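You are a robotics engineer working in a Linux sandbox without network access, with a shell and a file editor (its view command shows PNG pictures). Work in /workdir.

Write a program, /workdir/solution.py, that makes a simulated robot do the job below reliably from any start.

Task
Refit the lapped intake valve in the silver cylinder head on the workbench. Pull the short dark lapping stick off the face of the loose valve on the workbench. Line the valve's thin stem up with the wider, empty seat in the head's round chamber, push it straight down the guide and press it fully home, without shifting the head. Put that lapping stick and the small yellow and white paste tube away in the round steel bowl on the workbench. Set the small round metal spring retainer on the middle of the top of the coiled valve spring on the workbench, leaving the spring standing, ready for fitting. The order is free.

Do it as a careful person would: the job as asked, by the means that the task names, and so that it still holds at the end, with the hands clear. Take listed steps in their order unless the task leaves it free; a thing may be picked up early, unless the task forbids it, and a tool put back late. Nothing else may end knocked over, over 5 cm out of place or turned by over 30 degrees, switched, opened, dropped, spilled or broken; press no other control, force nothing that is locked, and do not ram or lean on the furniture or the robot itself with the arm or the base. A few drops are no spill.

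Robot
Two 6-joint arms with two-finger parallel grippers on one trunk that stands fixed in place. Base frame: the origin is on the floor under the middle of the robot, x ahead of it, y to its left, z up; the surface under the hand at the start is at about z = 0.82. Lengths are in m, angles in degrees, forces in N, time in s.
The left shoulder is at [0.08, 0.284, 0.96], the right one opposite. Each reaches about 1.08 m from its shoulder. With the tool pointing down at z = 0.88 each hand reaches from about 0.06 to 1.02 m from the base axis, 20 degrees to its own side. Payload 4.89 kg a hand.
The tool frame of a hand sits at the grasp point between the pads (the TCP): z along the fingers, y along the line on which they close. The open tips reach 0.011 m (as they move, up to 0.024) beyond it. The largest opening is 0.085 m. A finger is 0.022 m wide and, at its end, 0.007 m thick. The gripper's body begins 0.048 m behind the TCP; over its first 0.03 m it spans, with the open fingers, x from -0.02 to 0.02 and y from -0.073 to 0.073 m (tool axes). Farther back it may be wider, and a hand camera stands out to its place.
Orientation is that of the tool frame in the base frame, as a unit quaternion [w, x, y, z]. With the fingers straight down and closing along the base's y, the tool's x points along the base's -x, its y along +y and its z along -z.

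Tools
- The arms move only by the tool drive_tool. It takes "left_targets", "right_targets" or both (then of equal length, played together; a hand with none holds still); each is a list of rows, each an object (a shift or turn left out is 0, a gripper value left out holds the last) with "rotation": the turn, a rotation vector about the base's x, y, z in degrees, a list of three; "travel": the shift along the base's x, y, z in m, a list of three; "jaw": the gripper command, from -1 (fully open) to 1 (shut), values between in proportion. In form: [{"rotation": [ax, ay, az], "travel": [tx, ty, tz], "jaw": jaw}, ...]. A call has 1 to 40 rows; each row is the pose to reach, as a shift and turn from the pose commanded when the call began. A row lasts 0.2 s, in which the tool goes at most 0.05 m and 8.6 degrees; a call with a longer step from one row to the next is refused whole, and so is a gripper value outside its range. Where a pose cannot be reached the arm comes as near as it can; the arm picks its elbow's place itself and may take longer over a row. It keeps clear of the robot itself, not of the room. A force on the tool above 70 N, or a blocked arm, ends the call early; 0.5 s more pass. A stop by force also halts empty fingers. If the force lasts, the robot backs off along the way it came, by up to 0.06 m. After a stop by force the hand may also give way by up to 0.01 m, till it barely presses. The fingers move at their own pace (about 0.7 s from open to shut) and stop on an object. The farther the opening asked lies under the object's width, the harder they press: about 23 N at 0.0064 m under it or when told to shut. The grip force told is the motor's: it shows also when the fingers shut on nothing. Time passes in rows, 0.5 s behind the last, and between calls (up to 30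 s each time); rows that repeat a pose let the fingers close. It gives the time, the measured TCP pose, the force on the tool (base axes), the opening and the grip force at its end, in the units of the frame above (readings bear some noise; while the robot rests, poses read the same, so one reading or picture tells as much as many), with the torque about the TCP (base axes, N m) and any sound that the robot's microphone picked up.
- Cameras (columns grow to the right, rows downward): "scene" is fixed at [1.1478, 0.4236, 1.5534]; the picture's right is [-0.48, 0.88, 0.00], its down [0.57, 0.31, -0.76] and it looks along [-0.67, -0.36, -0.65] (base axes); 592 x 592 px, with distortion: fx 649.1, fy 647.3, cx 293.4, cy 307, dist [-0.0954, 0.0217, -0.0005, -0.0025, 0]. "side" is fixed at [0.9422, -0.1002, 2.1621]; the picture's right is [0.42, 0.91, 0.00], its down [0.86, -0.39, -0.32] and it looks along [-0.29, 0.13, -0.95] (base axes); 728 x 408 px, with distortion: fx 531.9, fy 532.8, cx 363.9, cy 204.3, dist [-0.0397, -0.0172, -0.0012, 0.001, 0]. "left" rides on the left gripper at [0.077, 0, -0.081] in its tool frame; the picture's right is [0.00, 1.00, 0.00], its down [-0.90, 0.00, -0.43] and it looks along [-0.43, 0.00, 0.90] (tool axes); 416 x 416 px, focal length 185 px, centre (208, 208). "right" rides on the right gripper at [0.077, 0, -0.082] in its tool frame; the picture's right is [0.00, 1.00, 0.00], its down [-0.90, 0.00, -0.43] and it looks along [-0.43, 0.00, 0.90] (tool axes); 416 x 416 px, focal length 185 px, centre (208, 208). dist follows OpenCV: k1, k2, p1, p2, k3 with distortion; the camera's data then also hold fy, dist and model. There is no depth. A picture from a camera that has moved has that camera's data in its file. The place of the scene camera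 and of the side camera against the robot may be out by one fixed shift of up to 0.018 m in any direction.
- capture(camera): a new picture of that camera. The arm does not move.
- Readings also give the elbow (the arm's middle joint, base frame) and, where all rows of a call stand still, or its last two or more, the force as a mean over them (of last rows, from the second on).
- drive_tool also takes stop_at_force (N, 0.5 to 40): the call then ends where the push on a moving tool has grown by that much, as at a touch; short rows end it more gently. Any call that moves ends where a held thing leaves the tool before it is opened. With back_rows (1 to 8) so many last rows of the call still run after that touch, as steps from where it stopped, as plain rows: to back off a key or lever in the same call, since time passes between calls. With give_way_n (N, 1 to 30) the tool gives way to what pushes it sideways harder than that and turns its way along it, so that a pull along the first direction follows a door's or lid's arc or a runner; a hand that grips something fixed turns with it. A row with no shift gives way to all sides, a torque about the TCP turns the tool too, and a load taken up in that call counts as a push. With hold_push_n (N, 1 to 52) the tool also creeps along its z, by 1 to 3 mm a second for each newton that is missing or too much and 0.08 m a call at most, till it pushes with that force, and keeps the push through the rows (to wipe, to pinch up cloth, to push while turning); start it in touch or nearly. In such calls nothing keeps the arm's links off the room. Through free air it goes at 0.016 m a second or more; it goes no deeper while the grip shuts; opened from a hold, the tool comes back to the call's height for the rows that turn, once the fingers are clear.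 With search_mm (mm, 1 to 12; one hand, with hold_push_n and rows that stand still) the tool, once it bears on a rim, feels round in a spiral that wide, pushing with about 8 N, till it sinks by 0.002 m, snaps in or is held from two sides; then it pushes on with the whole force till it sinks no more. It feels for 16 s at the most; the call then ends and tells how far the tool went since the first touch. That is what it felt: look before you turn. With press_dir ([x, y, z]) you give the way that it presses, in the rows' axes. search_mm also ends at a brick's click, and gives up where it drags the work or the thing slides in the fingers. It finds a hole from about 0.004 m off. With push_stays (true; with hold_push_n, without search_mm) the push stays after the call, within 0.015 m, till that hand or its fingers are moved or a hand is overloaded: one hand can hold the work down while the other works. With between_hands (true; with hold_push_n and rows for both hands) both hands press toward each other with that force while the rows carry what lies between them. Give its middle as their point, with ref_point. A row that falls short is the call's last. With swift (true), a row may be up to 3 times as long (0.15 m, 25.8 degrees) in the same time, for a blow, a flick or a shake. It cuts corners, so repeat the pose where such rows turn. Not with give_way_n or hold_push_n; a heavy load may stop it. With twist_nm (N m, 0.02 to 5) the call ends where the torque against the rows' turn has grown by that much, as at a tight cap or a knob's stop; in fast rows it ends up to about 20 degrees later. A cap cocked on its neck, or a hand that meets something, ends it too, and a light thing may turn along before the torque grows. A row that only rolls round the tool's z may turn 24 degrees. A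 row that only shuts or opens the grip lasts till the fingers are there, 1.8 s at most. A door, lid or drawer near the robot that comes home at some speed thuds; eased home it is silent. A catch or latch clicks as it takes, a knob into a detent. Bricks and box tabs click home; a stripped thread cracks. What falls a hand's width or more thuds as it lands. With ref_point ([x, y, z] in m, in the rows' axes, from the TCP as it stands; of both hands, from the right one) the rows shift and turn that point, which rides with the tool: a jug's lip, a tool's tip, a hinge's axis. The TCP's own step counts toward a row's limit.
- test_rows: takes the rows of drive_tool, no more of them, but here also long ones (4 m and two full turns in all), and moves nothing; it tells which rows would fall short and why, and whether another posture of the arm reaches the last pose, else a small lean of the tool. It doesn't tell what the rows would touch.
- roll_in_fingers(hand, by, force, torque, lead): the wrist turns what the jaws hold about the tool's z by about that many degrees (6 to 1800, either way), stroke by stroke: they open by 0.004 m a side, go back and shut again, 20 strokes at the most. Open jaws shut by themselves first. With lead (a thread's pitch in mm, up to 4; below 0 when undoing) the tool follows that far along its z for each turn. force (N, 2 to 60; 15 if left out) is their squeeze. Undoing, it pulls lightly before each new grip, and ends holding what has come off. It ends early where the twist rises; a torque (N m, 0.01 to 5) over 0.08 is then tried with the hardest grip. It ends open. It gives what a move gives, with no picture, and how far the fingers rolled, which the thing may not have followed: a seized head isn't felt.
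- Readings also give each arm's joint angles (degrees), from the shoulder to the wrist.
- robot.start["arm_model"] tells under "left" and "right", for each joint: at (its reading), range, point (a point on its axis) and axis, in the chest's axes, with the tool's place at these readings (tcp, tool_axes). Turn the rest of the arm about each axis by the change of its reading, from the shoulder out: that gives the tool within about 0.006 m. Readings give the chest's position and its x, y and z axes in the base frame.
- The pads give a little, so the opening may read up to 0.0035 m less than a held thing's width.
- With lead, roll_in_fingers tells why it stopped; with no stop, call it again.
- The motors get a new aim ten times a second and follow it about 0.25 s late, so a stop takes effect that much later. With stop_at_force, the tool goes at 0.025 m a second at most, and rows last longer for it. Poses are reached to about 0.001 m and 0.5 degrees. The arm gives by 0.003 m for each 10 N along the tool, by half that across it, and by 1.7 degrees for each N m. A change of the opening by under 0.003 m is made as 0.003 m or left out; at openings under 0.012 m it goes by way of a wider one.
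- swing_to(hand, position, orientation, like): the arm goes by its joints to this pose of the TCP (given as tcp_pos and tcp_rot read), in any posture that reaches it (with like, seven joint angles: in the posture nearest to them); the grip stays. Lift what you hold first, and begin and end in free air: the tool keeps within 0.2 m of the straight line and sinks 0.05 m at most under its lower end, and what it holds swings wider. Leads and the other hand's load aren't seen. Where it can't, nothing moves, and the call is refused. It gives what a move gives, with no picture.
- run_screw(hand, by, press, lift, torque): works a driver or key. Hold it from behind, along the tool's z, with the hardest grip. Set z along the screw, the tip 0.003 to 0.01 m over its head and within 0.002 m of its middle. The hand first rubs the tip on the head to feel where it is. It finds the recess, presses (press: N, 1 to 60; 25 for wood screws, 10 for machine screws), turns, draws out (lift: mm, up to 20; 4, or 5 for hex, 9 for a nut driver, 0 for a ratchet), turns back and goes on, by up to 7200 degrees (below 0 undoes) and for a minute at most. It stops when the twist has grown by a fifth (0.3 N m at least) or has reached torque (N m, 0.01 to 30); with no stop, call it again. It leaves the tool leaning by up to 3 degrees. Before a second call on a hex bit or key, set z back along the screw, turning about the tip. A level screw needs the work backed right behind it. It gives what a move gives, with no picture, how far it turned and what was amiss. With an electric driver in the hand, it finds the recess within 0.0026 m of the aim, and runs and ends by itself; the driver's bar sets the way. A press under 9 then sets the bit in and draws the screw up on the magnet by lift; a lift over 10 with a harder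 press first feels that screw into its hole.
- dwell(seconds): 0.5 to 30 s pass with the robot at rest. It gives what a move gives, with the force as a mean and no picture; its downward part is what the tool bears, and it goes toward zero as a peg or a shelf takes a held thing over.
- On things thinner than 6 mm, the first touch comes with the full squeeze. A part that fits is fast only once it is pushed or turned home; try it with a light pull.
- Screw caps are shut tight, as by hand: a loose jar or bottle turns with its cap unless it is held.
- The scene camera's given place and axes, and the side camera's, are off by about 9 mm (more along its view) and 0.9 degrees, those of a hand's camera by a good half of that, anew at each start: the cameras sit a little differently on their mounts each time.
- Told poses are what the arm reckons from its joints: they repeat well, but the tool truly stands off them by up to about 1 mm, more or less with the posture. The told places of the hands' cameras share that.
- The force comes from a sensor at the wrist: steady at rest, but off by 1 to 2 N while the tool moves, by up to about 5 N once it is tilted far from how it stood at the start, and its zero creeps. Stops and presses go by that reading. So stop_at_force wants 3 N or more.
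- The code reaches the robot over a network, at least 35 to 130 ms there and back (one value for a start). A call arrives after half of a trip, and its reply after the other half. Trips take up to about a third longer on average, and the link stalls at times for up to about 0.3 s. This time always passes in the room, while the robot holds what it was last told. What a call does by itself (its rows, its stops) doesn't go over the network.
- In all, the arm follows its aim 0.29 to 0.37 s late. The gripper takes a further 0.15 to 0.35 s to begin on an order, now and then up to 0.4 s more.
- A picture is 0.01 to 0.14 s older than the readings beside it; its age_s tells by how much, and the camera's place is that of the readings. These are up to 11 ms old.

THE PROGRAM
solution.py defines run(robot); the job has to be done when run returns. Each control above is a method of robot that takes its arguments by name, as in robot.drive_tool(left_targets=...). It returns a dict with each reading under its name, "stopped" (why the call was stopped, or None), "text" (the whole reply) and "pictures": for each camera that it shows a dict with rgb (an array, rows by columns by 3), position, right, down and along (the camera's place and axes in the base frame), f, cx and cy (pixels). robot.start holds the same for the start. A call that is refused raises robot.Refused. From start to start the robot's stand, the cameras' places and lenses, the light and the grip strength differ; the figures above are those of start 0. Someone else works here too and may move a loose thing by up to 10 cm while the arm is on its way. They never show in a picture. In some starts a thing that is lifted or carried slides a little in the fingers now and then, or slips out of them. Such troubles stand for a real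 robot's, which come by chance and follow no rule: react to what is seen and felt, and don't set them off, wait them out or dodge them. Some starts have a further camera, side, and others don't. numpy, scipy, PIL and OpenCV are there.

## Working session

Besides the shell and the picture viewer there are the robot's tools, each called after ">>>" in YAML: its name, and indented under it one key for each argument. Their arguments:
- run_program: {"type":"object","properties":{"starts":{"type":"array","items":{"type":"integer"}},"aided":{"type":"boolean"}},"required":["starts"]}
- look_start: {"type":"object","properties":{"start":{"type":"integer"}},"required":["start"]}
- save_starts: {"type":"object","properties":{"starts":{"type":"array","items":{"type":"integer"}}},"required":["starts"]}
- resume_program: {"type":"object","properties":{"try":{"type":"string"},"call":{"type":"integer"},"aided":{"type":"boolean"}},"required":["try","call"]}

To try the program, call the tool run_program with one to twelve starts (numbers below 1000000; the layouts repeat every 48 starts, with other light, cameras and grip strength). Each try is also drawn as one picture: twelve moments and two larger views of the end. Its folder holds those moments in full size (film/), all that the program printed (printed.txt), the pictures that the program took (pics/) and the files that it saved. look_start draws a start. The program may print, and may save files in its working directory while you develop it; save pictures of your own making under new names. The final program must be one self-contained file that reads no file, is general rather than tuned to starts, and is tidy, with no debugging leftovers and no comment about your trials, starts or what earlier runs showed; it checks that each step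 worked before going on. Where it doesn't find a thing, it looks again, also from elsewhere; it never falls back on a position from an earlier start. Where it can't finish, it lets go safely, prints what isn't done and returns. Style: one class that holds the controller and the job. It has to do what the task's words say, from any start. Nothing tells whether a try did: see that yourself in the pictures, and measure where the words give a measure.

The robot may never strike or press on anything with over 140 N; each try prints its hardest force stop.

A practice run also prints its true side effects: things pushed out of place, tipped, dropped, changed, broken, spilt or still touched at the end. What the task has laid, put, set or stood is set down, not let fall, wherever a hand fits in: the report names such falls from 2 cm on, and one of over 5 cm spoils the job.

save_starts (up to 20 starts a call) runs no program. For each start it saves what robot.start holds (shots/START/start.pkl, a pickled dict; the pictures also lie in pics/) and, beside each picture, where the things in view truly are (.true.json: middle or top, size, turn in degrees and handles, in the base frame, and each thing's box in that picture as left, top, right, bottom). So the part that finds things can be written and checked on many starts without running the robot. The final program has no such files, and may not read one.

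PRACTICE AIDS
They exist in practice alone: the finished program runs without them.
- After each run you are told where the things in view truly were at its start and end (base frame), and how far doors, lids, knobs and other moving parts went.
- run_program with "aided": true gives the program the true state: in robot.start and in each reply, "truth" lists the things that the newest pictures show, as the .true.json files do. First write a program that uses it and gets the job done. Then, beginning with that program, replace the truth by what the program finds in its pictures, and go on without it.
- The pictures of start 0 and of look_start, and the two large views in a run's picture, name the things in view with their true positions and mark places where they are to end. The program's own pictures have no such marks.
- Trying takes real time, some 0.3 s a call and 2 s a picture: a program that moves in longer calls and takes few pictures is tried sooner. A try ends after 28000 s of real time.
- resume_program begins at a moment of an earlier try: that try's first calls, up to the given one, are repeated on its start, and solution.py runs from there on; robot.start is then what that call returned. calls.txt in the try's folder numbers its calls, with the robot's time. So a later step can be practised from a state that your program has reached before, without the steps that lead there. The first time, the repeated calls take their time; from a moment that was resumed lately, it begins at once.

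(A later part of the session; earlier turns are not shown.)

```bash
cd /workdir && awk '/put_away tube/{f=1} f' runs/013_start18/log.txt | cut -c1-230 | head -230
```

```text
put_away tube
find tube right
      spot tube 9 0.37 [ 343.  -426.9  830. ] yaw 78 | 0.35 [ 368.3 -331.4  830. ] yaw -100
      spot tube 10 0.78 [ 529.6 -221.2  830. ] yaw 175 | 0.51 [ 649.8 -414.3  830. ] yaw 80
      spot tube 11 0.39 [492.5  61.1 830. ] yaw 80 | 0.38 [492.5  46.7 830. ] yaw -80
      spot tube 12 0.75 [ 529.7 -217.7  830. ] yaw -175 | 0.51 [ 678.4 -140.2  830. ] yaw 29
      spot tube 13 0.45 [ 683.5 -282.7  830. ] yaw -121 | 0.43 [ 690.  -265.3  830. ] yaw -120
      spot tube 14 0.41 [ 705.2 -210.1  830. ] yaw -99 | 0.39 [ 703.8 -226.3  830. ] yaw 83
      spot tube 15 0.30 [368.9  47.  830. ] yaw 100 | 0.30 [343.7 205.7 830. ] yaw -79
      spot tube 16 0.43 [596.8 -75.6 830. ] yaw 1 | 0.41 [574.2 -79.9 830. ] yaw -158
      spot tube 17 0.46 [795.5 137.1 830. ] yaw 17 | 0.39 [848.9 153.4 830. ] yaw -165
      spot tube 18 0.36 [492.7 168.3 830. ] yaw 80 | 0.34 [451.8 443.5 830. ] yaw 79
      spot tube 19 0.43 [666.3 331.4 830. ] yaw 84 | 0.41 [667.4 316.8 830. ] yaw -74
      spot tube 20 0.42 [852.6 488.4 830. ] yaw 100 | 0.41 [904.4 426.4 830. ] yaw 106
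   #75 t=181 L [ 399.7  499.9 1149.4] yaw 0 lean 0 e [-0.3 -0.1 -0.6] F [0.4, -0.2, -0.3] w 85.2  travel<park
   #76 t=184 R [ 603.5 -221.4  934.4] yaw -0 lean 0 e [ 0.1 -0.5 -0.6] F [-0.5, -0.4, 0.0] w 85.2  travel<look_down
   #77 t=185 R [ 603.5 -221.5  930.7] yaw -0 lean 0 e [ 0.1 -0.6  0.7] F [-0.5, -0.6, -0.2] w 85.2  travel<look_down
      pic 024 right
      spot tube 24 0.98 [ 529.2 -219.7  830. ] yaw 179 | 0.36 [ 525.6 -262.6  830. ] yaw -99
   found tube [ 529.2 -219.7  830. ] yaw 179
take right tube
   #80 t=189 R [ 603.4 -221.5  949.6] yaw -0 lean 0 e [-0.2  0.  -0.3] F [-0.7, -1.0, -0.6] w 85.2  travel<take
   #81 t=190 R [ 523.2 -219.3  950.1] yaw -0 lean 0 e [0.  0.3 0.2] F [-1.5, -1.0, -0.1] w 52.4  travel<take
   #82 t=192 R [ 523.2 -219.2  885.8] yaw -1 lean 0 e [ 0.   0.4 -0.2] F [-0.9, -0.7, 0.7] w 52.4  travel<take
      pic 025 right
      fit <genexpr> 0.62 d [4.8 0.1 0. ] rot [0.  0.  0.2]
      fit <genexpr> 0.28 d [2.  2.3 0. ] rot [0.  0.  0.9]
   #85 t=196 R [ 523.1 -219.7  846.2] yaw -1 lean 0 e [-0.1 -0.1  0.2] F [-0.9, -0.6, 0.3] w 52.4  take<g
   #86 jaws right 0.0 -> 30.0 F [-0.1, -0.8, 0.0]
      TEXT ['stopped in row 5 (right hand): the held thing left the tool; the commanded pose is now the measured one']
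PRINT Trouble: the tube slipped out of the right hand.
clear_hands
   #88 t=202 R [ 523.5 -219.5  953.6] yaw -1 lean 0 e [0.2 0.2 0.4] F [-0.6, -0.7, -0.3] w 0.0  back_off<attempt
   #89 t=204 R [ 399.9 -500.3 1149.5] yaw -0 lean 0 e [-0.1 -0.3 -0.5] F [-0.5, -0.6, 0.2] w 0.0  travel<park
put_away tube
find tube right
   #90 t=208 R [ 602.9 -219.   930.4] yaw -0 lean 0 e [-0.1  0.7  0.4] F [-0.6, -0.7, 0.9] w 0.0  travel<look_down
      MOVED valve paste tube [0.529, -0.22, 0.829] -> [0.54, -0.218, 0.829] 20.0 87
      pic 026 right
      spot tube 26 0.94 [ 540.3 -217.7  830. ] yaw -170 | 0.35 [ 556.2 -227.2  830. ] yaw -70
   found tube [ 540.3 -217.7  830. ] yaw -170
take right tube
   #93 t=211 R [ 534.3 -218.9  894.3] yaw 10 lean 0 e [-0.1 -0.2  0.5] F [-0.5, -1.1, 0.2] w 51.6  travel<take
   #94 t=212 R [ 534.  -219.1  885.8] yaw 10 lean 0 e [-0.4 -0.4 -0.2] F [-1.2, -0.3, 0.4] w 51.6  travel<take
      pic 027 right
      fit <genexpr> 0.63 d [4.7 0.3 0. ] rot [0.  0.  0.1]
      fit <genexpr> 0.29 d [2.  2.4 0. ] rot [0.  0.  0.8]
   #97 t=217 R [ 535.2 -218.3  845.5] yaw 10 lean 0 e [ 0.8  0.4 -0.5] F [-0.8, -1.2, 0.0] w 51.6  take<g
   #98 jaws right 0.0 -> 30.4 F [-0.5, -1.5, 0.7]
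   #99 t=222 R [ 534.6 -218.6  919.2] yaw 10 lean 0 e [-0.4 -0.3  0.1] F [-0.6, -1.5, -0.3] w 30.4  travel<put_away
      TEXT ['stopped in row 22 (right hand): the held thing left the tool; the commanded pose is now the measured one']
PRINT Trouble: the tube slipped out of the right hand.
clear_hands
   #101 t=228 R [816.8 -64.7 959. ] yaw 27 lean 3 e [ 0.1 -0.4 -0.3] F [-0.5, -1.3, 0.4] w 0.0  back_off<attempt
   #102 t=232 R [ 399.9 -499.4 1150. ] yaw 0 lean 0 e [-0.1  0.6  0. ] F [-0.7, -0.9, -0.2] w 0.0  travel<park
put_away tube
in_bowl right tube
find bowl right
   #103 t=237 R [828.3 -17.4 980.8] yaw -90 lean 0 e [-0.6  0.   0.8] F [-1.1, -0.8, -0.2] w 0.0  travel<look_down
      MOVED valve paste tube [0.54, -0.218, 0.829] -> [0.83, -0.032, 0.829] -18.0 87
      pic 028 right
      spot bowl 28 0.65 [829.   59.5 880. ] yaw 0
   found bowl [829.   59.5 880. ] yaw 0
      spot tube 28 
   -> False
find tube right
   #106 t=242 R [ 860.  -128.6  930.1] yaw -60 lean 0 e [ 0.6 -0.2  0.1] F [-0.4, -0.3, 0.0] w 0.0  travel<look_down
      pic 029 right
      spot tube 29 0.89 [829.7 -32.8 830. ] yaw 151 | 0.37 [847.4 -40.  830. ] yaw -28
   #109 t=246 R [864.7 -97.9 929.4] yaw -60 lean 0 e [-0.7  0.  -0.6] F [-0.3, -0.7, -0.2] w 0.0  travel<look_down
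      pic 030 right
      spot tube 30 0.92 [829.8 -32.3 830. ] yaw 152 | 0.36 [847.  -40.4 830. ] yaw -25
   found tube [829.8 -32.3 830. ] yaw 152
take right tube
   #112 t=250 R [864.6 -98.  933.9] yaw -60 lean 0 e [-0.2 -0.2  0.1] F [-0.5, -1.1, -0.1] w 0.0  travel<take
   #113 t=251 R [825.2 -29.3 933.7] yaw -28 lean 0 e [ 0.7  0.2 -0.1] F [-0.5, -0.4, 0.0] w 51.6  travel<take
      TEXT ['stopped in row 10 (right hand): the force on the tool changed by as much as was asked; the commanded pose now ']
   #114 t=254 R [824.9 -29.2 898.6] yaw -28 lean 0 e [ 0.4  0.3 12.6] F [-0.7, -1.1, 0.7] w 51.6 TOUCH travel<take
PRINT Trouble: something is in the right hand's way.
clear_hands
   #115 t=255 R [825.2 -29.1 938.4] yaw -28 lean 0 e [ 0.3 -0.1 -0.2] F [0.3, -1.5, 0.2] w 51.6  back_off<attempt
   #116 t=256 R [824.9 -29.1 959.5] yaw -28 lean 0 e [-0.3  0.  -0.7] F [-0.8, -1.5, -0.6] w 51.6  travel<park
   #117 t=260 R [ 399.2 -499.6 1149.9] yaw 0 lean 0 e [-0.8  0.4 -0.1] F [-0.7, -0.3, 0.3] w 51.6  travel<park
put_away tube
in_bowl right tube
find bowl right
   #118 t=266 R [829.2 -17.6 980.8] yaw -90 lean 0 e [ 0.2 -0.1  0.8] F [-0.5, -0.4, 0.2] w 51.6  travel<look_down
      MOVED steel wash bowl [0.83, 0.06, 0.85] -> [0.828, 0.065, 0.85] -89.0 0
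      pic 031 right
      spot bowl 31 0.60 [827.   64.9 880. ] yaw 0
   found bowl [827.   64.9 880. ] yaw 0
      spot tube 31 0.25 [867.9 121.  833. ] yaw -34
   -> False
find tube right
   #121 t=271 R [865.7 -97.5 930.1] yaw -60 lean 0 e [ 0.2 -0.  -0.1] F [-0.6, -0.5, -0.3] w 51.6  travel<look_down
      pic 032 right
      spot tube 32 0.92 [829.8 -32.3 830. ] yaw 152 | 0.37 [848.2 -28.5 830. ] yaw 53
   found tube [829.8 -32.3 830. ] yaw 152
take right tube
   #124 t=275 R [824.8 -29.6 930.2] yaw -28 lean 0 e [ 0.3 -0.1  0.1] F [-0.7, -0.5, -0.3] w 51.6  travel<take
      TEXT ['stopped in row 9 (right hand): the force on the tool changed by as much as was asked; the commanded pose now l']
   #125 t=278 R [824.4 -29.1 898.5] yaw -28 lean 0 e [-0.1  0.4 12.5] F [-0.9, -1.0, 1.3] w 51.6 TOUCH travel<take
PRINT Trouble: something is in the right hand's way.
clear_hands
   #126 t=279 R [824.5 -29.2 938.5] yaw -28 lean 0 e [ 0.1 -0.1  0. ] F [-0.9, -0.3, -0.6] w 51.6  back_off<attempt
   #127 t=280 R [824.6 -29.2 959.8] yaw -28 lean 0 e [ 0.1  0.  -0.3] F [-0.7, -1.0, -0.2] w 51.6  travel<park
   #128 t=284 R [ 399.4 -500.  1149.9] yaw 0 lean 0 e [-0.6  0.  -0.1] F [-0.9, -0.2, -0.2] w 51.6  travel<park
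put_away tube
in_bowl right tube
find bowl right
   #129 t=289 R [827.1 -12.2 980.4] yaw -90 lean 0 e [ 0.1 -0.1  0.4] F [-0.7, -0.3, -0.1] w 51.6  travel<look_down
      MOVED steel wash bowl [0.828, 0.065, 0.85] -> [0.825, 0.071, 0.85] -88.0 0
      pic 033 right
      spot bowl 33 0.54 [823.8  71.2 880. ] yaw 0
   found bowl [823.8  71.2 880. ] yaw 0
      spot tube 33 
   -> False
find tube right
   #132 t=293 R [865.  -97.8 930.9] yaw -60 lean 0 e [-0.4 -0.4  0.7] F [-0.1, -1.0, -0.2] w 51.6  travel<look_down
      pic 034 right
      spot tube 34 0.92 [829.9 -32.4 830. ] yaw 152 | 0.41 [848.2 -28.6 830. ] yaw 52
   found tube [829.9 -32.4 830. ] yaw 152
take right tube
   #135 t=297 R [865.1 -97.6 931.6] yaw -60 lean 0 e [ 0.   0.3 -0.6] F [-0.7, -0.9, -0.3] w 51.6  travel<take
   #136 t=299 R [812.8 -22.7 933.3] yaw -28 lean 15 e [ 1.  -0.   1.1] F [-0.4, -1.7, 1.0] w 51.6  travel<take
      TEXT ['stopped in row 9 (right hand): the force on the tool changed by as much as was asked; the commanded pose now l']
   #137 t=302 R [812.1 -22.7 898.4] yaw -28 lean 15 e [ 0.3 -0.  14.3] F [-0.4, -1.3, 0.8] w 51.6 TOUCH travel<take
PRINT Trouble: something is in the right hand's way.
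clear_hands
   #138 t=303 R [802.  -17.9 937.8] yaw -28 lean 15 e [-0.9 -0.1  0.8] F [-0.8, -1.9, 0.6] w 51.6  back_off<attempt
   #139 t=304 R [801.8 -17.9 962.4] yaw -28 lean 15 e [-0.2  0.  -0.2] F [0.3, -1.3, 0.5] w 51.6  travel<park
   #140 t=308 R [ 400.1 -499.2 1149.5] yaw -0 lean 0 e [ 0.1  0.8 -0.5] F [-1.2, -0.1, -0.9] w 51.6  travel<park
put_away tube
in_bowl right tube
find bowl right
   #141 t=313 R [824.1  -5.8 980. ] yaw -90 lean 0 e [ 0.3 -0.   0. ] F [-1.4, -0.1, 0.2] w 51.6  travel<look_down
      MOVED steel wash bowl [0.825, 0.071, 0.85] -> [0.825, 0.067, 0.85] -88.0 0
      pic 035 right
      spot bowl 35 0.75 [823.9  66.6 880. ] yaw 0
   found bowl [823.9  66.6 880. ] yaw 0
      spot tube 35 
   -> False
find tube right
   #144 t=318 R [865.3 -97.4 930. ] yaw -60 lean 0 e [-0.2  0.1 -0.1] F [-0.4, -0.5, -0.3] w 51.6  travel<look_down
      pic 036 right
      spot tube 36 0.92 [829.8 -32.2 830. ] yaw 152 | 0.39 [848.2 -28.3 830. ] yaw 52
   found tube [829.8 -32.2 830. ] yaw 152
take right tube
   #147 t=322 R [824.1 -29.2 930.1] yaw -28 lean 0 e [-0.4  0.1  0. ] F [-0.2, -0.8, 0.5] w 51.6  travel<take
      TEXT ['stopped in row 9 (right hand): the force on the tool changed by as much as was asked; the commanded pose now l']
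   #148 t=324 R [824.9 -29.2 897.9] yaw -28 lean 0 e [ 0.4  0.1 11.9] F [-0.9, -0.6, 0.6] w 51.6 TOUCH travel<take
PRINT Trouble: something is in the right hand's way.
clear_hands
   #149 t=326 R [825.2 -29.2 938. ] yaw -28 lean 0 e [0.3 0.2 0.1] F [-0.8, -0.4, -0.3] w 51.6  back_off<attempt
   #150 t=327 R [824.4 -29.2 960.3] yaw -28 lean 0 e [-0.8  0.   0.2] F [-0.7, -0.7, 0.2] w 51.6  travel<park
   #151 t=331 R [ 400.3 -500.1 1149.2] yaw -0 lean 0 e [ 0.3 -0.1 -0.8] F [-0.9, -1.7, -0.2] w 51.6  travel<park
put_away tube
in_bowl right tube
find bowl right
   #152 t=336 R [823.6 -10.  980.7] yaw -90 lean 0 e [-0.3  0.4  0.7] F [-0.7, -0.9, 0.0] w 51.6  travel<look_down
      MOVED steel wash bowl [0.825, 0.067, 0.85] -> [0.823, 0.069, 0.85] -86.0 0
      pic 037 right
      spot bowl 37 0.60 [821.9  68.1 880. ] yaw 0
   found bowl [821.9  68.1 880. ] yaw 0
      spot tube 37 
   -> False
find tube right
   #155 t=341 R [864.9 -97.  930.9] yaw -60 lean 0 e [-0.5  0.3  0.6] F [-0.8, 0.1, 0.2] w 51.6  travel<look_down
      pic 038 right
      spot tube 38 0.94 [829.9 -32.1 830. ] yaw 152 | 0.38 [848.2 -28.3 830. ] yaw 53
   found tube [829.9 -32.1 830. ] yaw 152
take right tube
   #158 t=345 R [824.9 -29.5 929.8] yaw -28 lean 0 e [ 0.3 -0.2 -0.3] F [-0.8, -0.8, 0.2] w 51.6  travel<take
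   #159 t=348 R [825.3 -30.  887.1] yaw -28 lean 0 e [ 0.7 -0.7  1.1] F [0.0, -1.2, 1.7] w 51.6  travel<take
      MOVED steel wash bowl [0.823, 0.069, 0.85] -> [0.822, 0.073, 0.861] -87.0 18
      pic 039 right
      fit <genexpr> 0.61 d [0.9 0.1 0. ] rot [ 0.   0.  -0.2]
      fit <genexpr> 0.25 d [2.3 2.3 0. ] rot [0.  0.  0.7]
   #162 t=352 R [824.7 -29.4 846.5] yaw -28 lean 0 e [ 0.1 -0.1  0.5] F [-1.4, -0.1, 1.0] w 51.6  take<g
      TEXT ['stopped in row 1 (right hand): the held thing left the tool; the commanded pose is now the measured one']
   #163 jaws right 0.0 -> 0.0 F [-0.7, -1.0, -0.6]
   #164 jaws right 51.6 -> 52.0 F [-0.3, -0.4, -0.8]
PRINT Trouble: the right hand missed the tube.
clear_hands
   #165 t=356 R [824.4 -28.8 885.9] yaw -28 lean 0 e [-0.1  0.   0. ] F [-0.4, -1.3, -0.9] w 52.0  back_off<attempt
   #166 t=358 R [824.5 -28.6 959.3] yaw -28 lean 0 e [ 0.1  0.2 -0.6] F [-0.5, -0.6, -1.4] w 52.0  travel<park
   #167 t=362 R [ 399.8 -499.2 1149.6] yaw 0 lean 0 e [-0.2  0.8 -0.4] F [-0.2, -1.0, -0.9] w 52.0  travel<park
put_away tube
in_bowl right tube
find bowl right
   #168 t=367 R [821.6  -9.2 980.9] yaw -90 lean 0 e [-0.3 -0.3  0.9] F [-0.6, -0.5, 0.1] w 52.0  travel<look_down
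      MOVED steel wash bowl [0.822, 0.073, 0.861] -> [0.859, 0.098, 0.85] -107.0 0
      MOVED valve paste tube [0.83, -0.032, 0.829] -> [0.833, -0.116, 0.823] -94.0 72
      MOVED steel valve tray [0.75, 0.26, 0.842] -> [0.748, 0.263, 0.842] -84.0 0
      pic 040 right
      spot bowl 40 0.53 [859.1  99.8 880. ] yaw 0
PRINT Trouble: a place is out of the right hand's reach.
clear_hands
   #171 t=374 R [ 399.7 -499.8 1149.6] yaw 0 lean 0 e [-0.3  0.2 -0.4] F [0.0, -1.2, 0.0] w 52.0  travel<park
pull_stick_off valve and stick
find valve and stick left
      spot valve and stick 9 0.36 [ 352.5 -420.8  832.3] yaw 89 | 0.36 [ 352.6 -409.3  831.7] yaw 90
      spot valve and stick 10 0.32 [ 673.3 -216.2  832.5] yaw 75 | 0.32 [ 607.3 -371.5  832.4] yaw 75
      spot valve and stick 11 0.39 [499.9  27.6 832.2] yaw 93 | 0.33 [ 352.9 -126.4  832.8] yaw -90
      spot valve and stick 12 0.66 [615.4  88.8 832.3] yaw 159 | 0.31 [ 594.2 -102.6  832.3] yaw 101
      spot valve and stick 13 0.38 [ 673.3 -192.9  832.5] yaw 89 | 0.36 [ 658.4 -326.7  832.6] yaw 82
      spot valve and stick 14 0.36 [664.4 -88.4 832.5] yaw -54 | 0.31 [ 660.1 -104.   832.5] yaw -82
      spot valve and stick 15 0.36 [352.9  37.7 832.3] yaw -90 | 0.34 [352.9  58.8 832.4] yaw -90
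      spot valve and stick 16 0.85 [616.1  89.  832.3] yaw 159 | 0.41 [650.4 -68.9 832.5] yaw -178
      spot valve and stick 17 0.36 [672.8 -10.6 832.6] yaw 104 | 0.32 [773.4  64.2 832.4] yaw 99
      spot valve and stick 18 0.31 [359.4 452.  832.3] yaw -90 | 0.29 [358.7 481.6 832.3] yaw 91
      spot valve and stick 19 0.37 [686.9 220.2 832.3] yaw 92 | 0.36 [685.8 234.3 832.2] yaw 92
      spot valve and stick 20 0.37 [892.5 494.  832.4] yaw 114 | 0.36 [825.9 388.2 832.5] yaw -87
   #172 t=388 L [692.1  88.7 955.2] yaw 0 lean 0 e [-0.6 -0.5  0.2] F [-0.1, -0.3, -0.1] w 85.2  travel<look_down
      pic 041 left
      spot valve and stick 41 0.81 [616.9  88.6 832.4] yaw 159 | 0.36 [661.4  59.  832.4] yaw -91
   found valve and stick [616.9  88.6 832.4] yaw 159
take left valve and stick
   #175 t=392 L [595.4  97.  934.9] yaw -21 lean 5 e [ 0.1  0.  -0.2] F [0.8, 0.1, 0.0] w 24.4  travel<take
   #176 t=394 L [595.5  96.7 888.6] yaw -21 lean 5 e [ 0.2 -0.3  0. ] F [0.8, 0.3, 0.2] w 24.4  travel<take
      pic 042 left
      fit <genexpr> 0.71 d [-0.5 -0.2  0. ] rot [-0.  0. -0.]
   #179 t=398 L [592.   98.6 848.7] yaw -21 lean 5 e [-0.   0.4 -0. ] F [0.5, 0.4, 0.1] w 24.4  take<g
   #180 jaws left 0.0 -> 4.8 F [0.7, -0.4, 0.0]
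meeting
   at [560. 160. 853.] yaw 170
   #181 t=402 L [591.7  98.7 873.2] yaw -21 lean 5 e [-0.3  0.1 -0.3] F [0.7, 0.2, -0.4] w 4.8  travel<pull_stick_off
   #182 t=404 L [534.  174.5 873.8] yaw -10 lean 45 e [ 0.  -0.   0.3] F [1.3, 2.4, 0.6] w 4.8  travel<pull_stick_off
   #183 t=405 L [534.1 174.2 862.6] yaw -10 lean 45 e [ 0.1 -0.3 -0.2] F [0.5, 3.0, 0.9] w 4.8  travel<pull_stick_off
   #184 t=409 R [580.8  62.3 976.5] yaw -10 lean 45 e [-0.5  0.1 -0.4] F [0.3, -1.1, -3.0] w 25.2  travel<approach
```

```bash
cd /workdir && awk '/#184 t=409/{f=1} f' runs/013_start18/log.txt | cut -c1-230 | head -70; echo ------; awk '/^hand_over/{f=1} f' runs/013_start14/log.txt | cut -c1-200 | grep -v "rise<feel" | grep -v TEXT | head -120
```

```text
   #184 t=409 R [580.8  62.3 976.5] yaw -10 lean 45 e [-0.5  0.1 -0.4] F [0.3, -1.1, -3.0] w 25.2  travel<approach
   #185 t=411 R [581.5  62.  945.8] yaw -10 lean 45 e [ 0.2 -0.2  0.2] F [0.6, -0.7, -2.6] w 25.2  travel<approach
   #186 t=412 R [591.2 117.6 888.8] yaw -10 lean 45 e [ 0.  -0.3 -0.3] F [0.9, -0.8, -2.8] w 25.2  approach<pull_stick_off
      MOVED intake valve [0.585, 0.1, 0.835] -> [0.526, 0.165, 0.853] -100.0 90
      MOVED lapping stick [0.648, 0.076, 0.829] -> [0.593, 0.154, 0.853] -100.0 90
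      pic 043 right
      fit valve_in_left_hand 0.69 d [ 1.6  0.  -1.3] rot [ 0.  -0.2  0. ]
   #189 t=416 R [593.6 141.6 862.4] yaw -10 lean 45 e [-0.2  0.3 -0.4] F [0.5, -1.1, -2.7] w 25.2  pull_stick_off<g
      TEXT ['heard: pop']
   #190 jaws right 0.0 -> 7.6 F [0.3, -1.1, -2.4]
   #191 t=419 R [619.  137.2 863. ] yaw -10 lean 45 e [0.6 0.2 0.4] F [0.2, -1.7, -2.6] w 7.6  pull_stick_off<g
      MOVED lapping stick [0.593, 0.154, 0.853] -> [0.618, 0.149, 0.853] -100.0 90
      pic 044 right
      fit <genexpr> 0.30 d [-1.3 -0.1 -0.3] rot [ 0.  -0.8 -0.4]
      fit <genexpr> 1.16 d [-0.8  0.7  0.1] rot [-0.  -2.1  0.8]
   #194 jaws right 23.6 -> 23.2 F [0.3, -1.2, -3.0]
PRINT Trouble: the stick has not come off.
clear_hands
   #195 t=423 R [614.  108.7 890.8] yaw -10 lean 45 e [ 0.1 -0.5 -0.3] F [0.5, -1.0, -2.4] w 23.2  back_off<attempt
   #196 t=424 R [614.1 109.  970.1] yaw -10 lean 45 e [ 0.1  0.3 -0.1] F [0.8, -0.8, -3.2] w 23.2  travel<park
   #197 t=429 R [ 399.6 -499.  1150.5] yaw 0 lean 0 e [-0.4  1.   0.5] F [-0.7, -1.0, -0.2] w 23.2  travel<park
pull_stick_off valve and stick
meeting
   at [560. 160. 853.] yaw 170
   #198 t=430 L [533.7 174.2 868.6] yaw -10 lean 45 e [-0.2  0.1 -0. ] F [1.0, 2.5, 0.2] w 4.8  travel<pull_stick_off
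   #199 t=431 L [535.6 175.2 868.6] yaw -10 lean 45 e [-0.   0.1 -0. ] F [0.6, 2.5, 0.6] w 4.8  travel<pull_stick_off
   #200 t=432 L [535.7 175.1 864. ] yaw -10 lean 45 e [ 0.1 -0.   0.3] F [0.6, 3.0, 0.4] w 4.8  travel<pull_stick_off
   #201 t=436 R [581.4  62.9 970.6] yaw -10 lean 45 e [0.1 0.7 0.3] F [0.7, -1.4, -2.3] w 26.4  travel<approach
   #202 t=437 R [581.4  61.4 945.7] yaw -10 lean 45 e [ 0.1 -0.8  0.1] F [0.8, -1.1, -1.9] w 26.4  travel<approach
   #203 t=439 R [590.7 118.8 889.2] yaw -10 lean 45 e [-0.5  0.9  0.1] F [1.1, -0.8, -2.3] w 26.4  approach<pull_stick_off
      MOVED intake valve [0.526, 0.165, 0.853] -> [0.528, 0.166, 0.854] -100.0 90
      MOVED lapping stick [0.618, 0.149, 0.853] -> [0.66, 0.252, 0.828] 47.0 92
      pic 045 right
      fit valve_in_left_hand 0.33 d [-0.1  0.  -0.5] rot [-0.  -0.8 -0. ]
   #206 t=441 R [590.8 118.3 970.9] yaw -10 lean 45 e [ 0.1 -0.3 -0. ] F [0.6, -0.5, -3.0] w 26.4  travel<park
   #207 t=446 R [ 400.2 -499.7 1150. ] yaw -0 lean 0 e [0.2 0.3 0. ] F [-1.4, -0.9, -0.5] w 26.4  travel<park
lay_aside left
   #208 t=447 L [535.5 175.1 874.1] yaw -10 lean 45 e [-0.4  0.  -0.4] F [1.2, 2.6, 0.6] w 4.8  travel<lay_aside
   #209 t=449 L [515.3 160.3 880.4] yaw -0 lean 5 e [0.5 0.3 0.7] F [0.7, 0.0, -0.8] w 4.8  travel<lay_aside
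      TEXT ['stopped in row 13 (left hand): the force on the tool changed by as much as was asked; the commanded pose now l']
   #210 t=452 L [515.2 160.2 848.5] yaw -0 lean 5 e [ 0.4  0.2 28.8] F [0.4, -0.4, -0.2] w 4.8 TOUCH lay_aside<g
   #211 jaws left 12.8 -> 12.8 F [0.8, -0.6, -0.2]
   #212 t=455 L [517.9 160.1 888.5] yaw -0 lean 5 e [-0.8 -0.1 -0.1] F [1.4, 0.5, -0.6] w 12.8  back_off<lay_aside
PRINT Trouble: the valve has shifted in the left hand.
clear_hands
   #213 t=456 L [521.2 160.  928.3] yaw -0 lean 5 e [-0.1 -0.2 -0.1] F [0.9, 0.1, -0.5] w 12.8  back_off<attempt
   #214 t=459 L [ 400.3  500.3 1150.3] yaw 0 lean 0 e [0.3 0.3 0.3] F [0.7, -0.6, -0.3] w 12.8  travel<park
pull_stick_off valve and stick
find valve and stick left
   #215 t=462 L [617.1 159.5 954.5] yaw 0 lean 0 e [ 0.2 -0.7 -0.5] F [0.7, 0.3, -0.2] w 12.8  travel<look_down
      MOVED intake valve [0.528, 0.166, 0.854] -> [0.502, 0.16, 0.828] -53.0 81
      pic 046 left
      spot valve and stick 46 0.42 [535.1 160.3 832.4] yaw 180 | 0.33 [510.2 133.8 832.4] yaw 89
   #218 t=465 L [ 617.3  159.8 1039.9] yaw -0 lean 0 e [-0.1 -0.3 -0.1] F [0.6, 0.0, -0.6] w 12.8  travel<look_down
      pic 047 left
      spot valve and stick 47 0.45 [536.  160.4 832.4] yaw 180 | 0.38 [676.8 317.5 832.2] yaw -82
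   #221 t=469 L [612.  160.7 955.1] yaw 0 lean 0 e [-0.5  0.3  0.1] F [0.6, -0.2, -0.3] w 12.8  travel<look_down
      pic 048 left
      spot valve and stick 48 0.42 [534.8 160.2 832.3] yaw 180 | 0.33 [509.9  95.8 832.5] yaw -89
   #224 t=472 L [627.4  80.  989.9] yaw -0 lean 0 e [ 0.4  0.  -0.1] F [1.1, 0.2, -0.2] w 12.8  travel<look_down
      pic 049 left
      spot valve and stick 49 0.45 [653.1 -69.8 832. ] yaw -179 | 0.42 [535.4 160.  832.5] yaw -176
   #227 t=476 L [729.4 -69.9 964.6] yaw 0 lean 0 e [-0.2 -0.   0.5] F [0.7, -0.2, -0.2] w 12.8  travel<look_down
   #228 t=477 L [729.9 -69.7 954.9] yaw 0 lean 0 e [ 0.3  0.2 -0.1] F [0.6, -0.2, 0.2] w 12.8  travel<look_down
      pic 050 left
      spot valve and stick 50 0.31 [676.7 -61.2 832.2] yaw -81 | 0.31 [ 631.9 -134.4  833.1] yaw -159
   #231 t=480 L [729.9 -69.8 964.4] yaw 0 lean 0 e [ 0.1 -0.1  0.4] F [0.4, 0.0, -0.6] w 12.8  travel<look_down
   #232 t=482 L [611.8 160.2 963.3] yaw -0 lean 0 e [-0.1  0.3 -0.7] F [1.1, -0.8, -0.5] w 12.8  travel<look_down
   #233 t=483 L [612.6 159.8 955.2] yaw 0 lean 0 e [ 0.7 -0.1  0.2] F [0.4, -0.5, -0.4] w 12.8  travel<look_down
      pic 051 left
------
hand_over
meeting
   at [520. 100. 853.] yaw 170
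   #134 t=324 R [ 399.9 -499.2 1150.3] yaw -0 lean 1 e [-0.1  0.8  0.3] F [-0.2, -0.3, -0.7] w 13.2  travel<park
   #135 t=326 L [493.7 114.6 885. ] yaw -10 lean 45 e [0.  0.5 0. ] F [0.8, -1.9, -0.6] w 4.8  travel<hand_over
   #136 t=329 L [524.5 129.  884.7] yaw -100 lean 45 e [-0.5  0.1 -0.3] F [0.4, -1.9, -0.3] w 4.8  travel<hand_over
   #137 t=330 L [525.5 128.9 868.8] yaw -100 lean 46 e [ 0.5 -0.   0.3] F [0.8, -2.0, -0.3] w 4.8  travel<hand_over
      MOVED intake valve [0.487, 0.106, 0.852] -> [0.525, 0.123, 0.855] -114.0 45
      pic 033 left
   #140 t=336 R [502.4   2.1 977.2] yaw -40 lean 45 e [-0.5 -0.8  0.6] F [-1.4, -0.7, 0.3] w 40.4  travel<approach
   #141 t=337 R [513.2  59.  919.5] yaw -40 lean 45 e [ 0.5  0.4 -0.6] F [-1.8, -0.8, 0.0] w 40.4  approach<hand_over
      pic 034 right
   #144 t=341 R [513.   58.6 919.6] yaw -100 lean 45 e [ 0.3  0.  -0.5] F [-1.6, -0.7, -0.2] w 40.4  hand_over<g
      pic 035 right
      fit valve_in_left_hand 0.89 d [-3.1  0.5 -0.7] rot [-0.  -0.9  0.3]
   #147 t=345 R [516.8  85.5 893.4] yaw -100 lean 46 e [-0.3  0.5  1. ] F [-1.9, -0.3, -0.2] w 40.4  hand_over<g
   #148 jaws right 0.0 -> 24.4 F [-1.1, -0.4, 0.5]
   #149 jaws left 30.0 -> 30.0 F [1.4, -1.8, -0.1]
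   #150 t=349 L [529.6 156.8 897.3] yaw -100 lean 46 e [-0.2 -0.1  0.6] F [0.7, -2.0, -0.7] w 30.0  back_off<hand_over
measure_stem
   #151 t=350 R [517.1  85.1 893.3] yaw -100 lean 46 e [0.  0.  0.1] F [-1.9, -0.3, 0.0] w 24.4  measure_stem<g
      pic 036 left
      fit measure_stem 0.81 d [ 0.3  1.5 -0. ] rot [ 0.  -0.  -1.1]
   #155 t=361 R [516.9  85.4 892.7] yaw -160 lean 46 e [-0.2  0.3 -0.5] F [-2.2, -0.2, -0.3] w 24.4  measure_stem<g
      pic 037 left
      fit measure_stem 0.85 d [0.  1.4 0. ] rot [-0.  -0.  -0.8]
   #159 t=370 R [517.   84.8 893.3] yaw -10 lean 46 e [-0.1 -0.3  0.1] F [-2.3, -1.4, -0.1] w 24.4  measure_stem<g
      pic 038 left
      fit measure_stem 0.76 d [0.8 2.5 0. ] rot [ 0.  -0.  -1.1]
   #162 t=373 L [536.  191.9 931.8] yaw -100 lean 45 e [ 0.5  0.1 -0.3] F [1.0, -2.0, -0.3] w 30.0  back_off<measure_stem
   #163 t=377 L [ 400.2  500.  1149.8] yaw 0 lean 0 e [ 0.2  0.  -0.2] F [0.4, 0.1, -0.3] w 30.0  travel<park
   face [-0.4  0.4 18.4] tip [-0.7  0.6 86.4]
insert
   #164 t=380 R [ 517.1   85.1 1011.7] yaw -9 lean 46 e [0.2 0.2 0.3] F [-1.6, -0.4, -1.0] w 24.4  travel<insert
   #165 t=384 R [ 623.1 -108.5 1011.3] yaw -0 lean 0 e [ 0.5 -0.2 -0.1] F [-0.6, 0.7, -0.1] w 24.4  travel<insert
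      MOVED intake valve [0.524, 0.123, 0.856] -> [0.623, -0.109, 0.957] -11.0 0
      pic 039 right
      fit <genexpr> 0.92 d [-0.  -0.2  0. ] rot [ 0.   0.  -0.2]
   #168 t=387 R [ 622.1 -108.5  966.7] yaw -0 lean 0 e [-0.5 -0.   0.3] F [-0.8, 0.3, 0.0] w 24.4  feel_for_guide<insert
   #169 t=388 R [ 622.1 -108.4  965.7] yaw -0 lean 0 e [-0.5  0.1  9.3] F [-0.4, 0.8, 1.2] w 24.4 TOUCH feel_for_guide<insert
   #171 t=390 R [ 622.2 -108.7  966.1] yaw -0 lean 0 e [-0.4 -0.2 -0.3] F [0.0, 0.2, 0.0] w 24.4  feel_for_guide<insert
   #172 t=392 R [ 622.4 -108.5  965.6] yaw -0 lean 0 e [-0.2 -0.   9.2] F [-0.2, -0.3, -0.1] w 24.4 TOUCH feel_for_guide<insert
   #174 t=394 R [ 622.4 -108.4  966.3] yaw 0 lean 0 e [-0.2  0.1 -0.1] F [0.2, 0.2, 0.4] w 24.4  feel_for_guide<insert
   #175 t=396 R [ 622.6 -108.3  965.8] yaw 0 lean 0 e [-0.   0.2  9.4] F [0.0, 0.3, 1.1] w 24.4 TOUCH feel_for_guide<insert
   #177 t=398 R [ 622.6 -108.1  966.4] yaw -0 lean 0 e [-0.   0.4  0. ] F [-0.5, -0.2, -0.3] w 24.4  feel_for_guide<insert
   #178 t=399 R [ 622.7 -108.5  965.7] yaw -0 lean 0 e [ 0.1 -0.   9.3] F [-0.5, 0.0, 0.6] w 24.4 TOUCH feel_for_guide<insert
   #180 t=401 R [ 622.7 -108.7  966.3] yaw -0 lean 0 e [ 0.1 -0.2 -0.1] F [-0.7, 0.0, -0.1] w 24.4  feel_for_guide<insert
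   #181 t=402 R [ 622.9 -108.5  965.7] yaw 0 lean 0 e [ 0.3 -0.   9.3] F [-0.1, 0.2, 0.7] w 24.4 TOUCH feel_for_guide<insert
   #183 t=405 R [ 622.9 -108.4  966.3] yaw -0 lean 0 e [ 0.3  0.1 -0.1] F [-0.2, -0.1, -0.4] w 24.4  feel_for_guide<insert
   #184 t=406 R [ 622.9 -108.6  965.5] yaw -0 lean 0 e [ 0.3 -0.1  9.1] F [-0.3, 0.4, 0.0] w 24.4 TOUCH feel_for_guide<insert
   #186 t=408 R [ 622.2 -108.7  966.8] yaw 0 lean 0 e [-0.4 -0.2  0.4] F [-0.2, 0.7, 0.0] w 24.4  feel_for_guide<insert
   #187 t=410 R [ 622.3 -108.5  965.4] yaw 0 lean 0 e [-0.3 -0.   9. ] F [0.2, 0.6, 0.6] w 24.4 TOUCH feel_for_guide<insert
   #189 t=411 R [ 622.5 -108.6  966.7] yaw -0 lean 0 e [-0.1 -0.1  0.3] F [-0.4, 0.2, -0.2] w 24.4  feel_for_guide<insert
   #190 t=413 R [ 622.4 -108.2  965.5] yaw -0 lean 0 e [-0.2  0.3  9.1] F [-0.1, 0.2, 0.4] w 24.4 TOUCH feel_for_guide<insert
   #192 t=415 R [ 623.1 -108.8  966.4] yaw -0 lean 0 e [ 0.5 -0.3  0. ] F [-0.4, -0.1, -0.1] w 24.4  feel_for_guide<insert
   #193 t=416 R [ 623.3 -109.   965.5] yaw -0 lean 0 e [ 0.7 -0.5  9.1] F [-0.3, 0.4, 0.7] w 24.4 TOUCH feel_for_guide<insert
   #195 t=418 R [ 623.2 -108.7  966.1] yaw -0 lean 1 e [ 0.6 -0.2 -0.3] F [-0.2, 0.6, 0.1] w 24.4  feel_for_guide<insert
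   #196 t=420 R [ 623.4 -108.8  965.4] yaw -0 lean 1 e [ 0.8 -0.3  9. ] F [-0.6, 0.0, 1.3] w 24.4 TOUCH feel_for_guide<insert
   #198 t=422 R [ 622.1 -108.8  966.7] yaw -0 lean 0 e [-0.5 -0.3  0.3] F [-0.1, 0.2, -0.7] w 24.4  feel_for_guide<insert
   #199 t=423 R [ 622.1 -108.7  965.6] yaw 0 lean 0 e [-0.5 -0.2  9.2] F [-0.1, 0.4, 0.4] w 24.4 TOUCH feel_for_guide<insert
   #201 t=425 R [ 623.  -108.9  966.4] yaw -0 lean 1 e [ 0.4 -0.4  0. ] F [-0.4, -0.2, 0.3] w 24.4  feel_for_guide<insert
   #202 t=427 R [ 622.7 -108.1  965.5] yaw -0 lean 0 e [0.1 0.4 9.1] F [-0.2, 0.4, 0.3] w 24.4 TOUCH feel_for_guide<insert
   #204 t=429 R [ 622.9 -108.3  966.2] yaw -0 lean 1 e [ 0.3  0.2 -0.2] F [-0.2, -0.2, -0.4] w 24.4  feel_for_guide<insert
   #205 t=430 R [ 622.8 -108.3  965.4] yaw 0 lean 0 e [0.2 0.2 9. ] F [-0.1, -0.1, 0.5] w 24.4 TOUCH feel_for_guide<insert
   #207 t=432 R [ 622.5 -109.   966.5] yaw -0 lean 0 e [-0.1 -0.5  0.1] F [0.1, 0.3, -0.1] w 24.4  feel_for_guide<insert
   #208 t=434 R [ 622.3 -108.9  965.5] yaw -0 lean 0 e [-0.3 -0.4  9.1] F [-0.5, 0.1, 0.1] w 24.4 TOUCH feel_for_guide<insert
   #210 t=436 R [ 622.8 -107.8  966.2] yaw 0 lean 0 e [ 0.2  0.7 -0.2] F [-0.6, -0.2, 0.4] w 24.4  feel_for_guide<insert
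   #211 t=437 R [ 622.6 -107.9  965.3] yaw 0 lean 0 e [-0.   0.6  8.9] F [0.0, 0.3, 0.6] w 24.4 TOUCH feel_for_guide<insert
   #213 t=439 R [ 622.5 -108.9  966.4] yaw -0 lean 0 e [-0.1 -0.4  0. ] F [-0.2, 0.3, 0.0] w 24.4  feel_for_guide<insert
   #214 t=441 R [ 623.  -108.5  965.4] yaw -0 lean 0 e [ 0.4 -0.   9. ] F [-0.1, 0.6, 0.4] w 24.4 TOUCH feel_for_guide<insert
   #216 t=443 R [ 622.1 -108.2  966.3] yaw -0 lean 0 e [-0.5  0.3 -0.1] F [-0.5, -0.1, -0.1] w 24.4  feel_for_guide<insert
   #217 t=444 R [ 622.9 -108.4  965.2] yaw 0 lean 0 e [0.3 0.1 8.8] F [-0.1, -0.1, 0.6] w 24.4 TOUCH feel_for_guide<insert
   #219 t=446 R [ 622.7 -108.4  966.1] yaw 0 lean 0 e [ 0.1  0.1 -0.3] F [0.2, -0.2, -0.4] w 24.4  feel_for_guide<insert
   #220 t=448 R [ 622.5 -108.6  965.1] yaw -0 lean 0 e [-0.1 -0.1  8.7] F [-0.1, -0.2, -0.1] w 24.4 TOUCH feel_for_guide<insert
   #222 t=450 R [ 622.5 -108.6  966.1] yaw -0 lean 0 e [-0.1 -0.1 -0.3] F [-0.2, -0.3, 0.1] w 24.4  feel_for_guide<insert
   #223 t=452 R [ 622.7 -108.5  965.3] yaw 0 lean 0 e [ 0.1 -0.   8.9] F [-0.3, 0.1, 0.1] w 24.4 TOUCH feel_for_guide<insert
   #225 t=454 R [ 622.6 -108.4  966.1] yaw -0 lean 1 e [-0.   0.1 -0.3] F [0.1, 0.5, -0.2] w 24.4  feel_for_guide<insert
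   #226 t=455 R [ 622.6 -108.4  965.3] yaw -0 lean 1 e [-0.   0.1  8.9] F [-0.5, 0.4, 1.2] w 24.4 TOUCH feel_for_guide<insert
   #228 t=458 R [ 622.4 -107.7 1011.5] yaw 0 lean 0 e [-0.2  0.8  0.1] F [-0.3, 0.0, 0.6] w 24.4  insert<g
PRINT Trouble: the stem does not go down the guide.
clear_hands
fit_valve valve
meeting
   at [ 420. -140.  853.] yaw 170
   #229 t=462 R [ 418.2 -152.2 1010.7] yaw -100 lean 45 e [ 0.3 -0.  -0.7] F [-1.1, -1.1, -0.1] w 24.4  travel<fit_valve
   #230 t=465 R [ 417.9 -152.5  890.9] yaw -100 lean 45 e [ 0.  -0.3  0.5] F [-1.9, -0.6, -0.2] w 24.4  travel<fit_valve
   #231 t=469 L [439.4 -27.6 953.2] yaw -100 lean 45 e [-0.5 -0.4  0.2] F [0.5, -1.9, -0.5] w 30.0  travel<approach
   #232 t=471 L [430.4 -82.7 896.2] yaw -100 lean 45 e [ 0.3  0.2 -0.2] F [0.9, -1.7, -0.5] w 30.0  approach<fit_valve
measure_stem
   #233 t=472 R [ 418.  -152.7  891. ] yaw -100 lean 45 e [ 0.  -0.1  0. ] F [-1.9, -1.2, -0.1] w 24.4  measure_stem<g
      MOVED intake valve [0.623, -0.109, 0.957] -> [0.424, -0.115, 0.854] -116.0 48
      pic 040 left
      fit measure_stem 0.83 d [-1.9  2.   0. ] rot [ 0.  -0.   1.4]
   #236 t=476 R [ 417.4 -152.7  890.7] yaw -160 lean 45 e [-0.6 -0.1 -0.3] F [-2.0, -0.9, -0.2] w 24.4  measure_stem<g
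      pic 041 left
      fit measure_stem 0.82 d [-1.8  1.7  0. ] rot [ 0.  -0.  -2.1]
   #239 t=482 R [ 418.8 -152.6  891. ] yaw -10 lean 45 e [0.8 0.  0. ] F [-2.1, 0.0, -0.5] w 24.4  measure_stem<g
      MOVED intake valve [0.425, -0.115, 0.854] -> [0.424, -0.116, 0.852] -16.0 43
      pic 042 left
      fit measure_stem 0.82 d [-0.   1.9  0. ] rot [-0.  0.  2.]
   #242 t=485 L [436.5 -47.1 930.8] yaw -100 lean 45 e [-0.4  0.4 -1. ] F [0.8, -2.5, -0.6] w 30.0  back_off<measure_stem
   #243 t=489 L [ 400.4  499.1 1150.7] yaw 0 lean 0 e [ 0.4 -0.9  0.7] F [0.0, -0.1, -0.3] w 30.0  travel<park
   face [-0.1  0.1 16.6] tip [ 2.8 -2.5 84.5]
insert
   #244 t=491 R [ 417.9 -152.5 1010.1] yaw -10 lean 45 e [-0.9  0.1  0.5] F [-2.1, -1.1, -0.2] w 24.4  travel<insert
   #245 t=495 R [ 622.3 -108.3 1008.9] yaw 0 lean 3 e [ 0.3  0.4 -0.7] F [-0.5, 0.0, -0.2] w 24.4  travel<insert
      MOVED intake valve [0.424, -0.116, 0.852] -> [0.623, -0.108, 0.956] -11.0 1
      pic 043 right
      fit <genexpr> 1.06 d [ 0.1 -0.1  0. ] rot [ 0.  0. -0.]
   #248 t=499 R [ 622.2 -108.6  965.2] yaw 0 lean 3 e [0.1 0.1 0.6] F [-0.1, -0.1, -0.6] w 24.4  feel_for_guide<insert
   #249 t=502 R [ 622.4 -108.5  954.4] yaw 0 lean 3 e [ 0.3  0.2 -0.2] F [0.3, 0.3, -0.4] w 24.4  feel_for_guide<insert
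   #250 t=505 R [ 622.7 -108.4  933.9] yaw 0 lean 3 e [0.3 0.1 5.3] F [-0.2, -0.1, 0.6] w 24.4 TOUCH insert<g
   #251 t=506 R [ 622.5 -109.4  934.7] yaw 0 lean 3 e [-0.2 -1.  -0.2] F [-0.5, 0.3, -0.3] w 24.4  rise<insert
   #252 jaws right 34.4 -> 34.4 F [-0.9, 0.2, -0.2]
   #253 t=508 R [ 622.1 -109.5  954.6] yaw 0 lean 3 e [-0.4 -0.2 -0.1] F [-0.4, -0.4, 0.0] w 34.4  rise<insert
press_home
   #254 t=510 R [ 622.2 -109.3  964.4] yaw 0 lean 3 e [0.1 0.2 0.3] F [-0.9, 0.4, -0.2] w 34.4  travel<press_home
   #255 t=511 R [ 622.7 -107.6  964.4] yaw 15 lean 0 e [-0.2  0.4  0.3] F [0.1, -0.7, -0.3] w 0.0  travel<press_home
   #256 t=512 R [ 622.8 -107.5  954.5] yaw 15 lean 0 e [-0.1  0.5 -0.3] F [-0.4, 0.0, 0.5] w 0.0  travel<press_home
   #257 jaws right 0.0 -> 0.0 F [-0.4, -0.1, 0.2]
```

```bash
cd /workdir && ls runs/013_start18 | head -20 | tr '\n' ' '; ls runs/013_start18/film; grep -h -B3 "PRINT.*slipped" runs/01[0-3]*/log.txt | grep -v TEXT | cut -c1-170
```

```text
001.pkl 002.pkl 003.pkl 004.pkl 005.pkl 006.pkl 007.pkl 008.pkl 009.pkl 010.pkl 011.pkl 012.pkl 013.pkl 014.pkl 015.pkl 016.pkl 017.pkl 018.pkl 019.pkl 020.pkl 00_0s.png
01_32s.png
02_72s.png
03_116s.png
04_192s.png
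05_271s.png
06_342s.png
07_480s.png
08_592s.png
09_733s.png
10_1012s.png
11_1072s.png
   face [ 0.  -0.2 18.3] tip [ 0.4  0.1 86.3]
insert
PRINT Trouble: the valve slipped out of the right hand.
--
   #442 jaws left 0.0 -> 4.8 F [0.1, 0.3, 0.2]
lay_aside left
PRINT Trouble: the valve slipped out of the left hand.
--
   #85 t=184 R [ 522.8 -270.2  845.7] yaw -1 lean 0 e [-0.5  0.  -0.3] F [-0.7, 0.8, 0.4] w 52.4  take<g
   #86 jaws right 0.0 -> 30.0 F [-0.4, 0.6, 0.5]
PRINT Trouble: the tube slipped out of the right hand.
--
   #280 t=506 L [591.9  48.4 874.1] yaw -21 lean 5 e [ 0.2  0.2 -0.3] F [0.0, 0.2, -0.2] w 4.8  travel<pull_stick_off
   #281 t=509 L [485.3 125.7 874.9] yaw -40 lean 45 e [0.  0.2 0.5] F [1.2, -1.7, -0.3] w 4.8  travel<pull_stick_off
PRINT Trouble: the valve and stick slipped out of the left hand.
--
put_away stick
   #307 t=552 R [540.1  41.3 919.5] yaw -26 lean 0 e [ 0.4 -0.1 -0.1] F [-1.2, 0.8, -0.4] w 7.6  travel<put_away
PRINT Trouble: the stick slipped out of the right hand.
--
   #86 jaws right 0.0 -> 30.4 F [0.4, -0.8, 0.4]
   #87 t=198 R [ 523.6 -269.4  918.3] yaw -0 lean 0 e [-0.2  0.  -0.2] F [0.6, -0.4, -1.4] w 30.4  travel<put_away
PRINT Trouble: the tube slipped out of the right hand.
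--
   #85 t=196 R [ 523.1 -219.7  846.2] yaw -1 lean 0 e [-0.1 -0.1  0.2] F [-0.9, -0.6, 0.3] w 52.4  take<g
   #86 jaws right 0.0 -> 30.0 F [-0.1, -0.8, 0.0]
PRINT Trouble: the tube slipped out of the right hand.
--
   #98 jaws right 0.0 -> 30.4 F [-0.5, -1.5, 0.7]
   #99 t=222 R [ 534.6 -218.6  919.2] yaw 10 lean 0 e [-0.4 -0.3  0.1] F [-0.6, -1.5, -0.3] w 30.4  travel<put_away
PRINT Trouble: the tube slipped out of the right hand.
```

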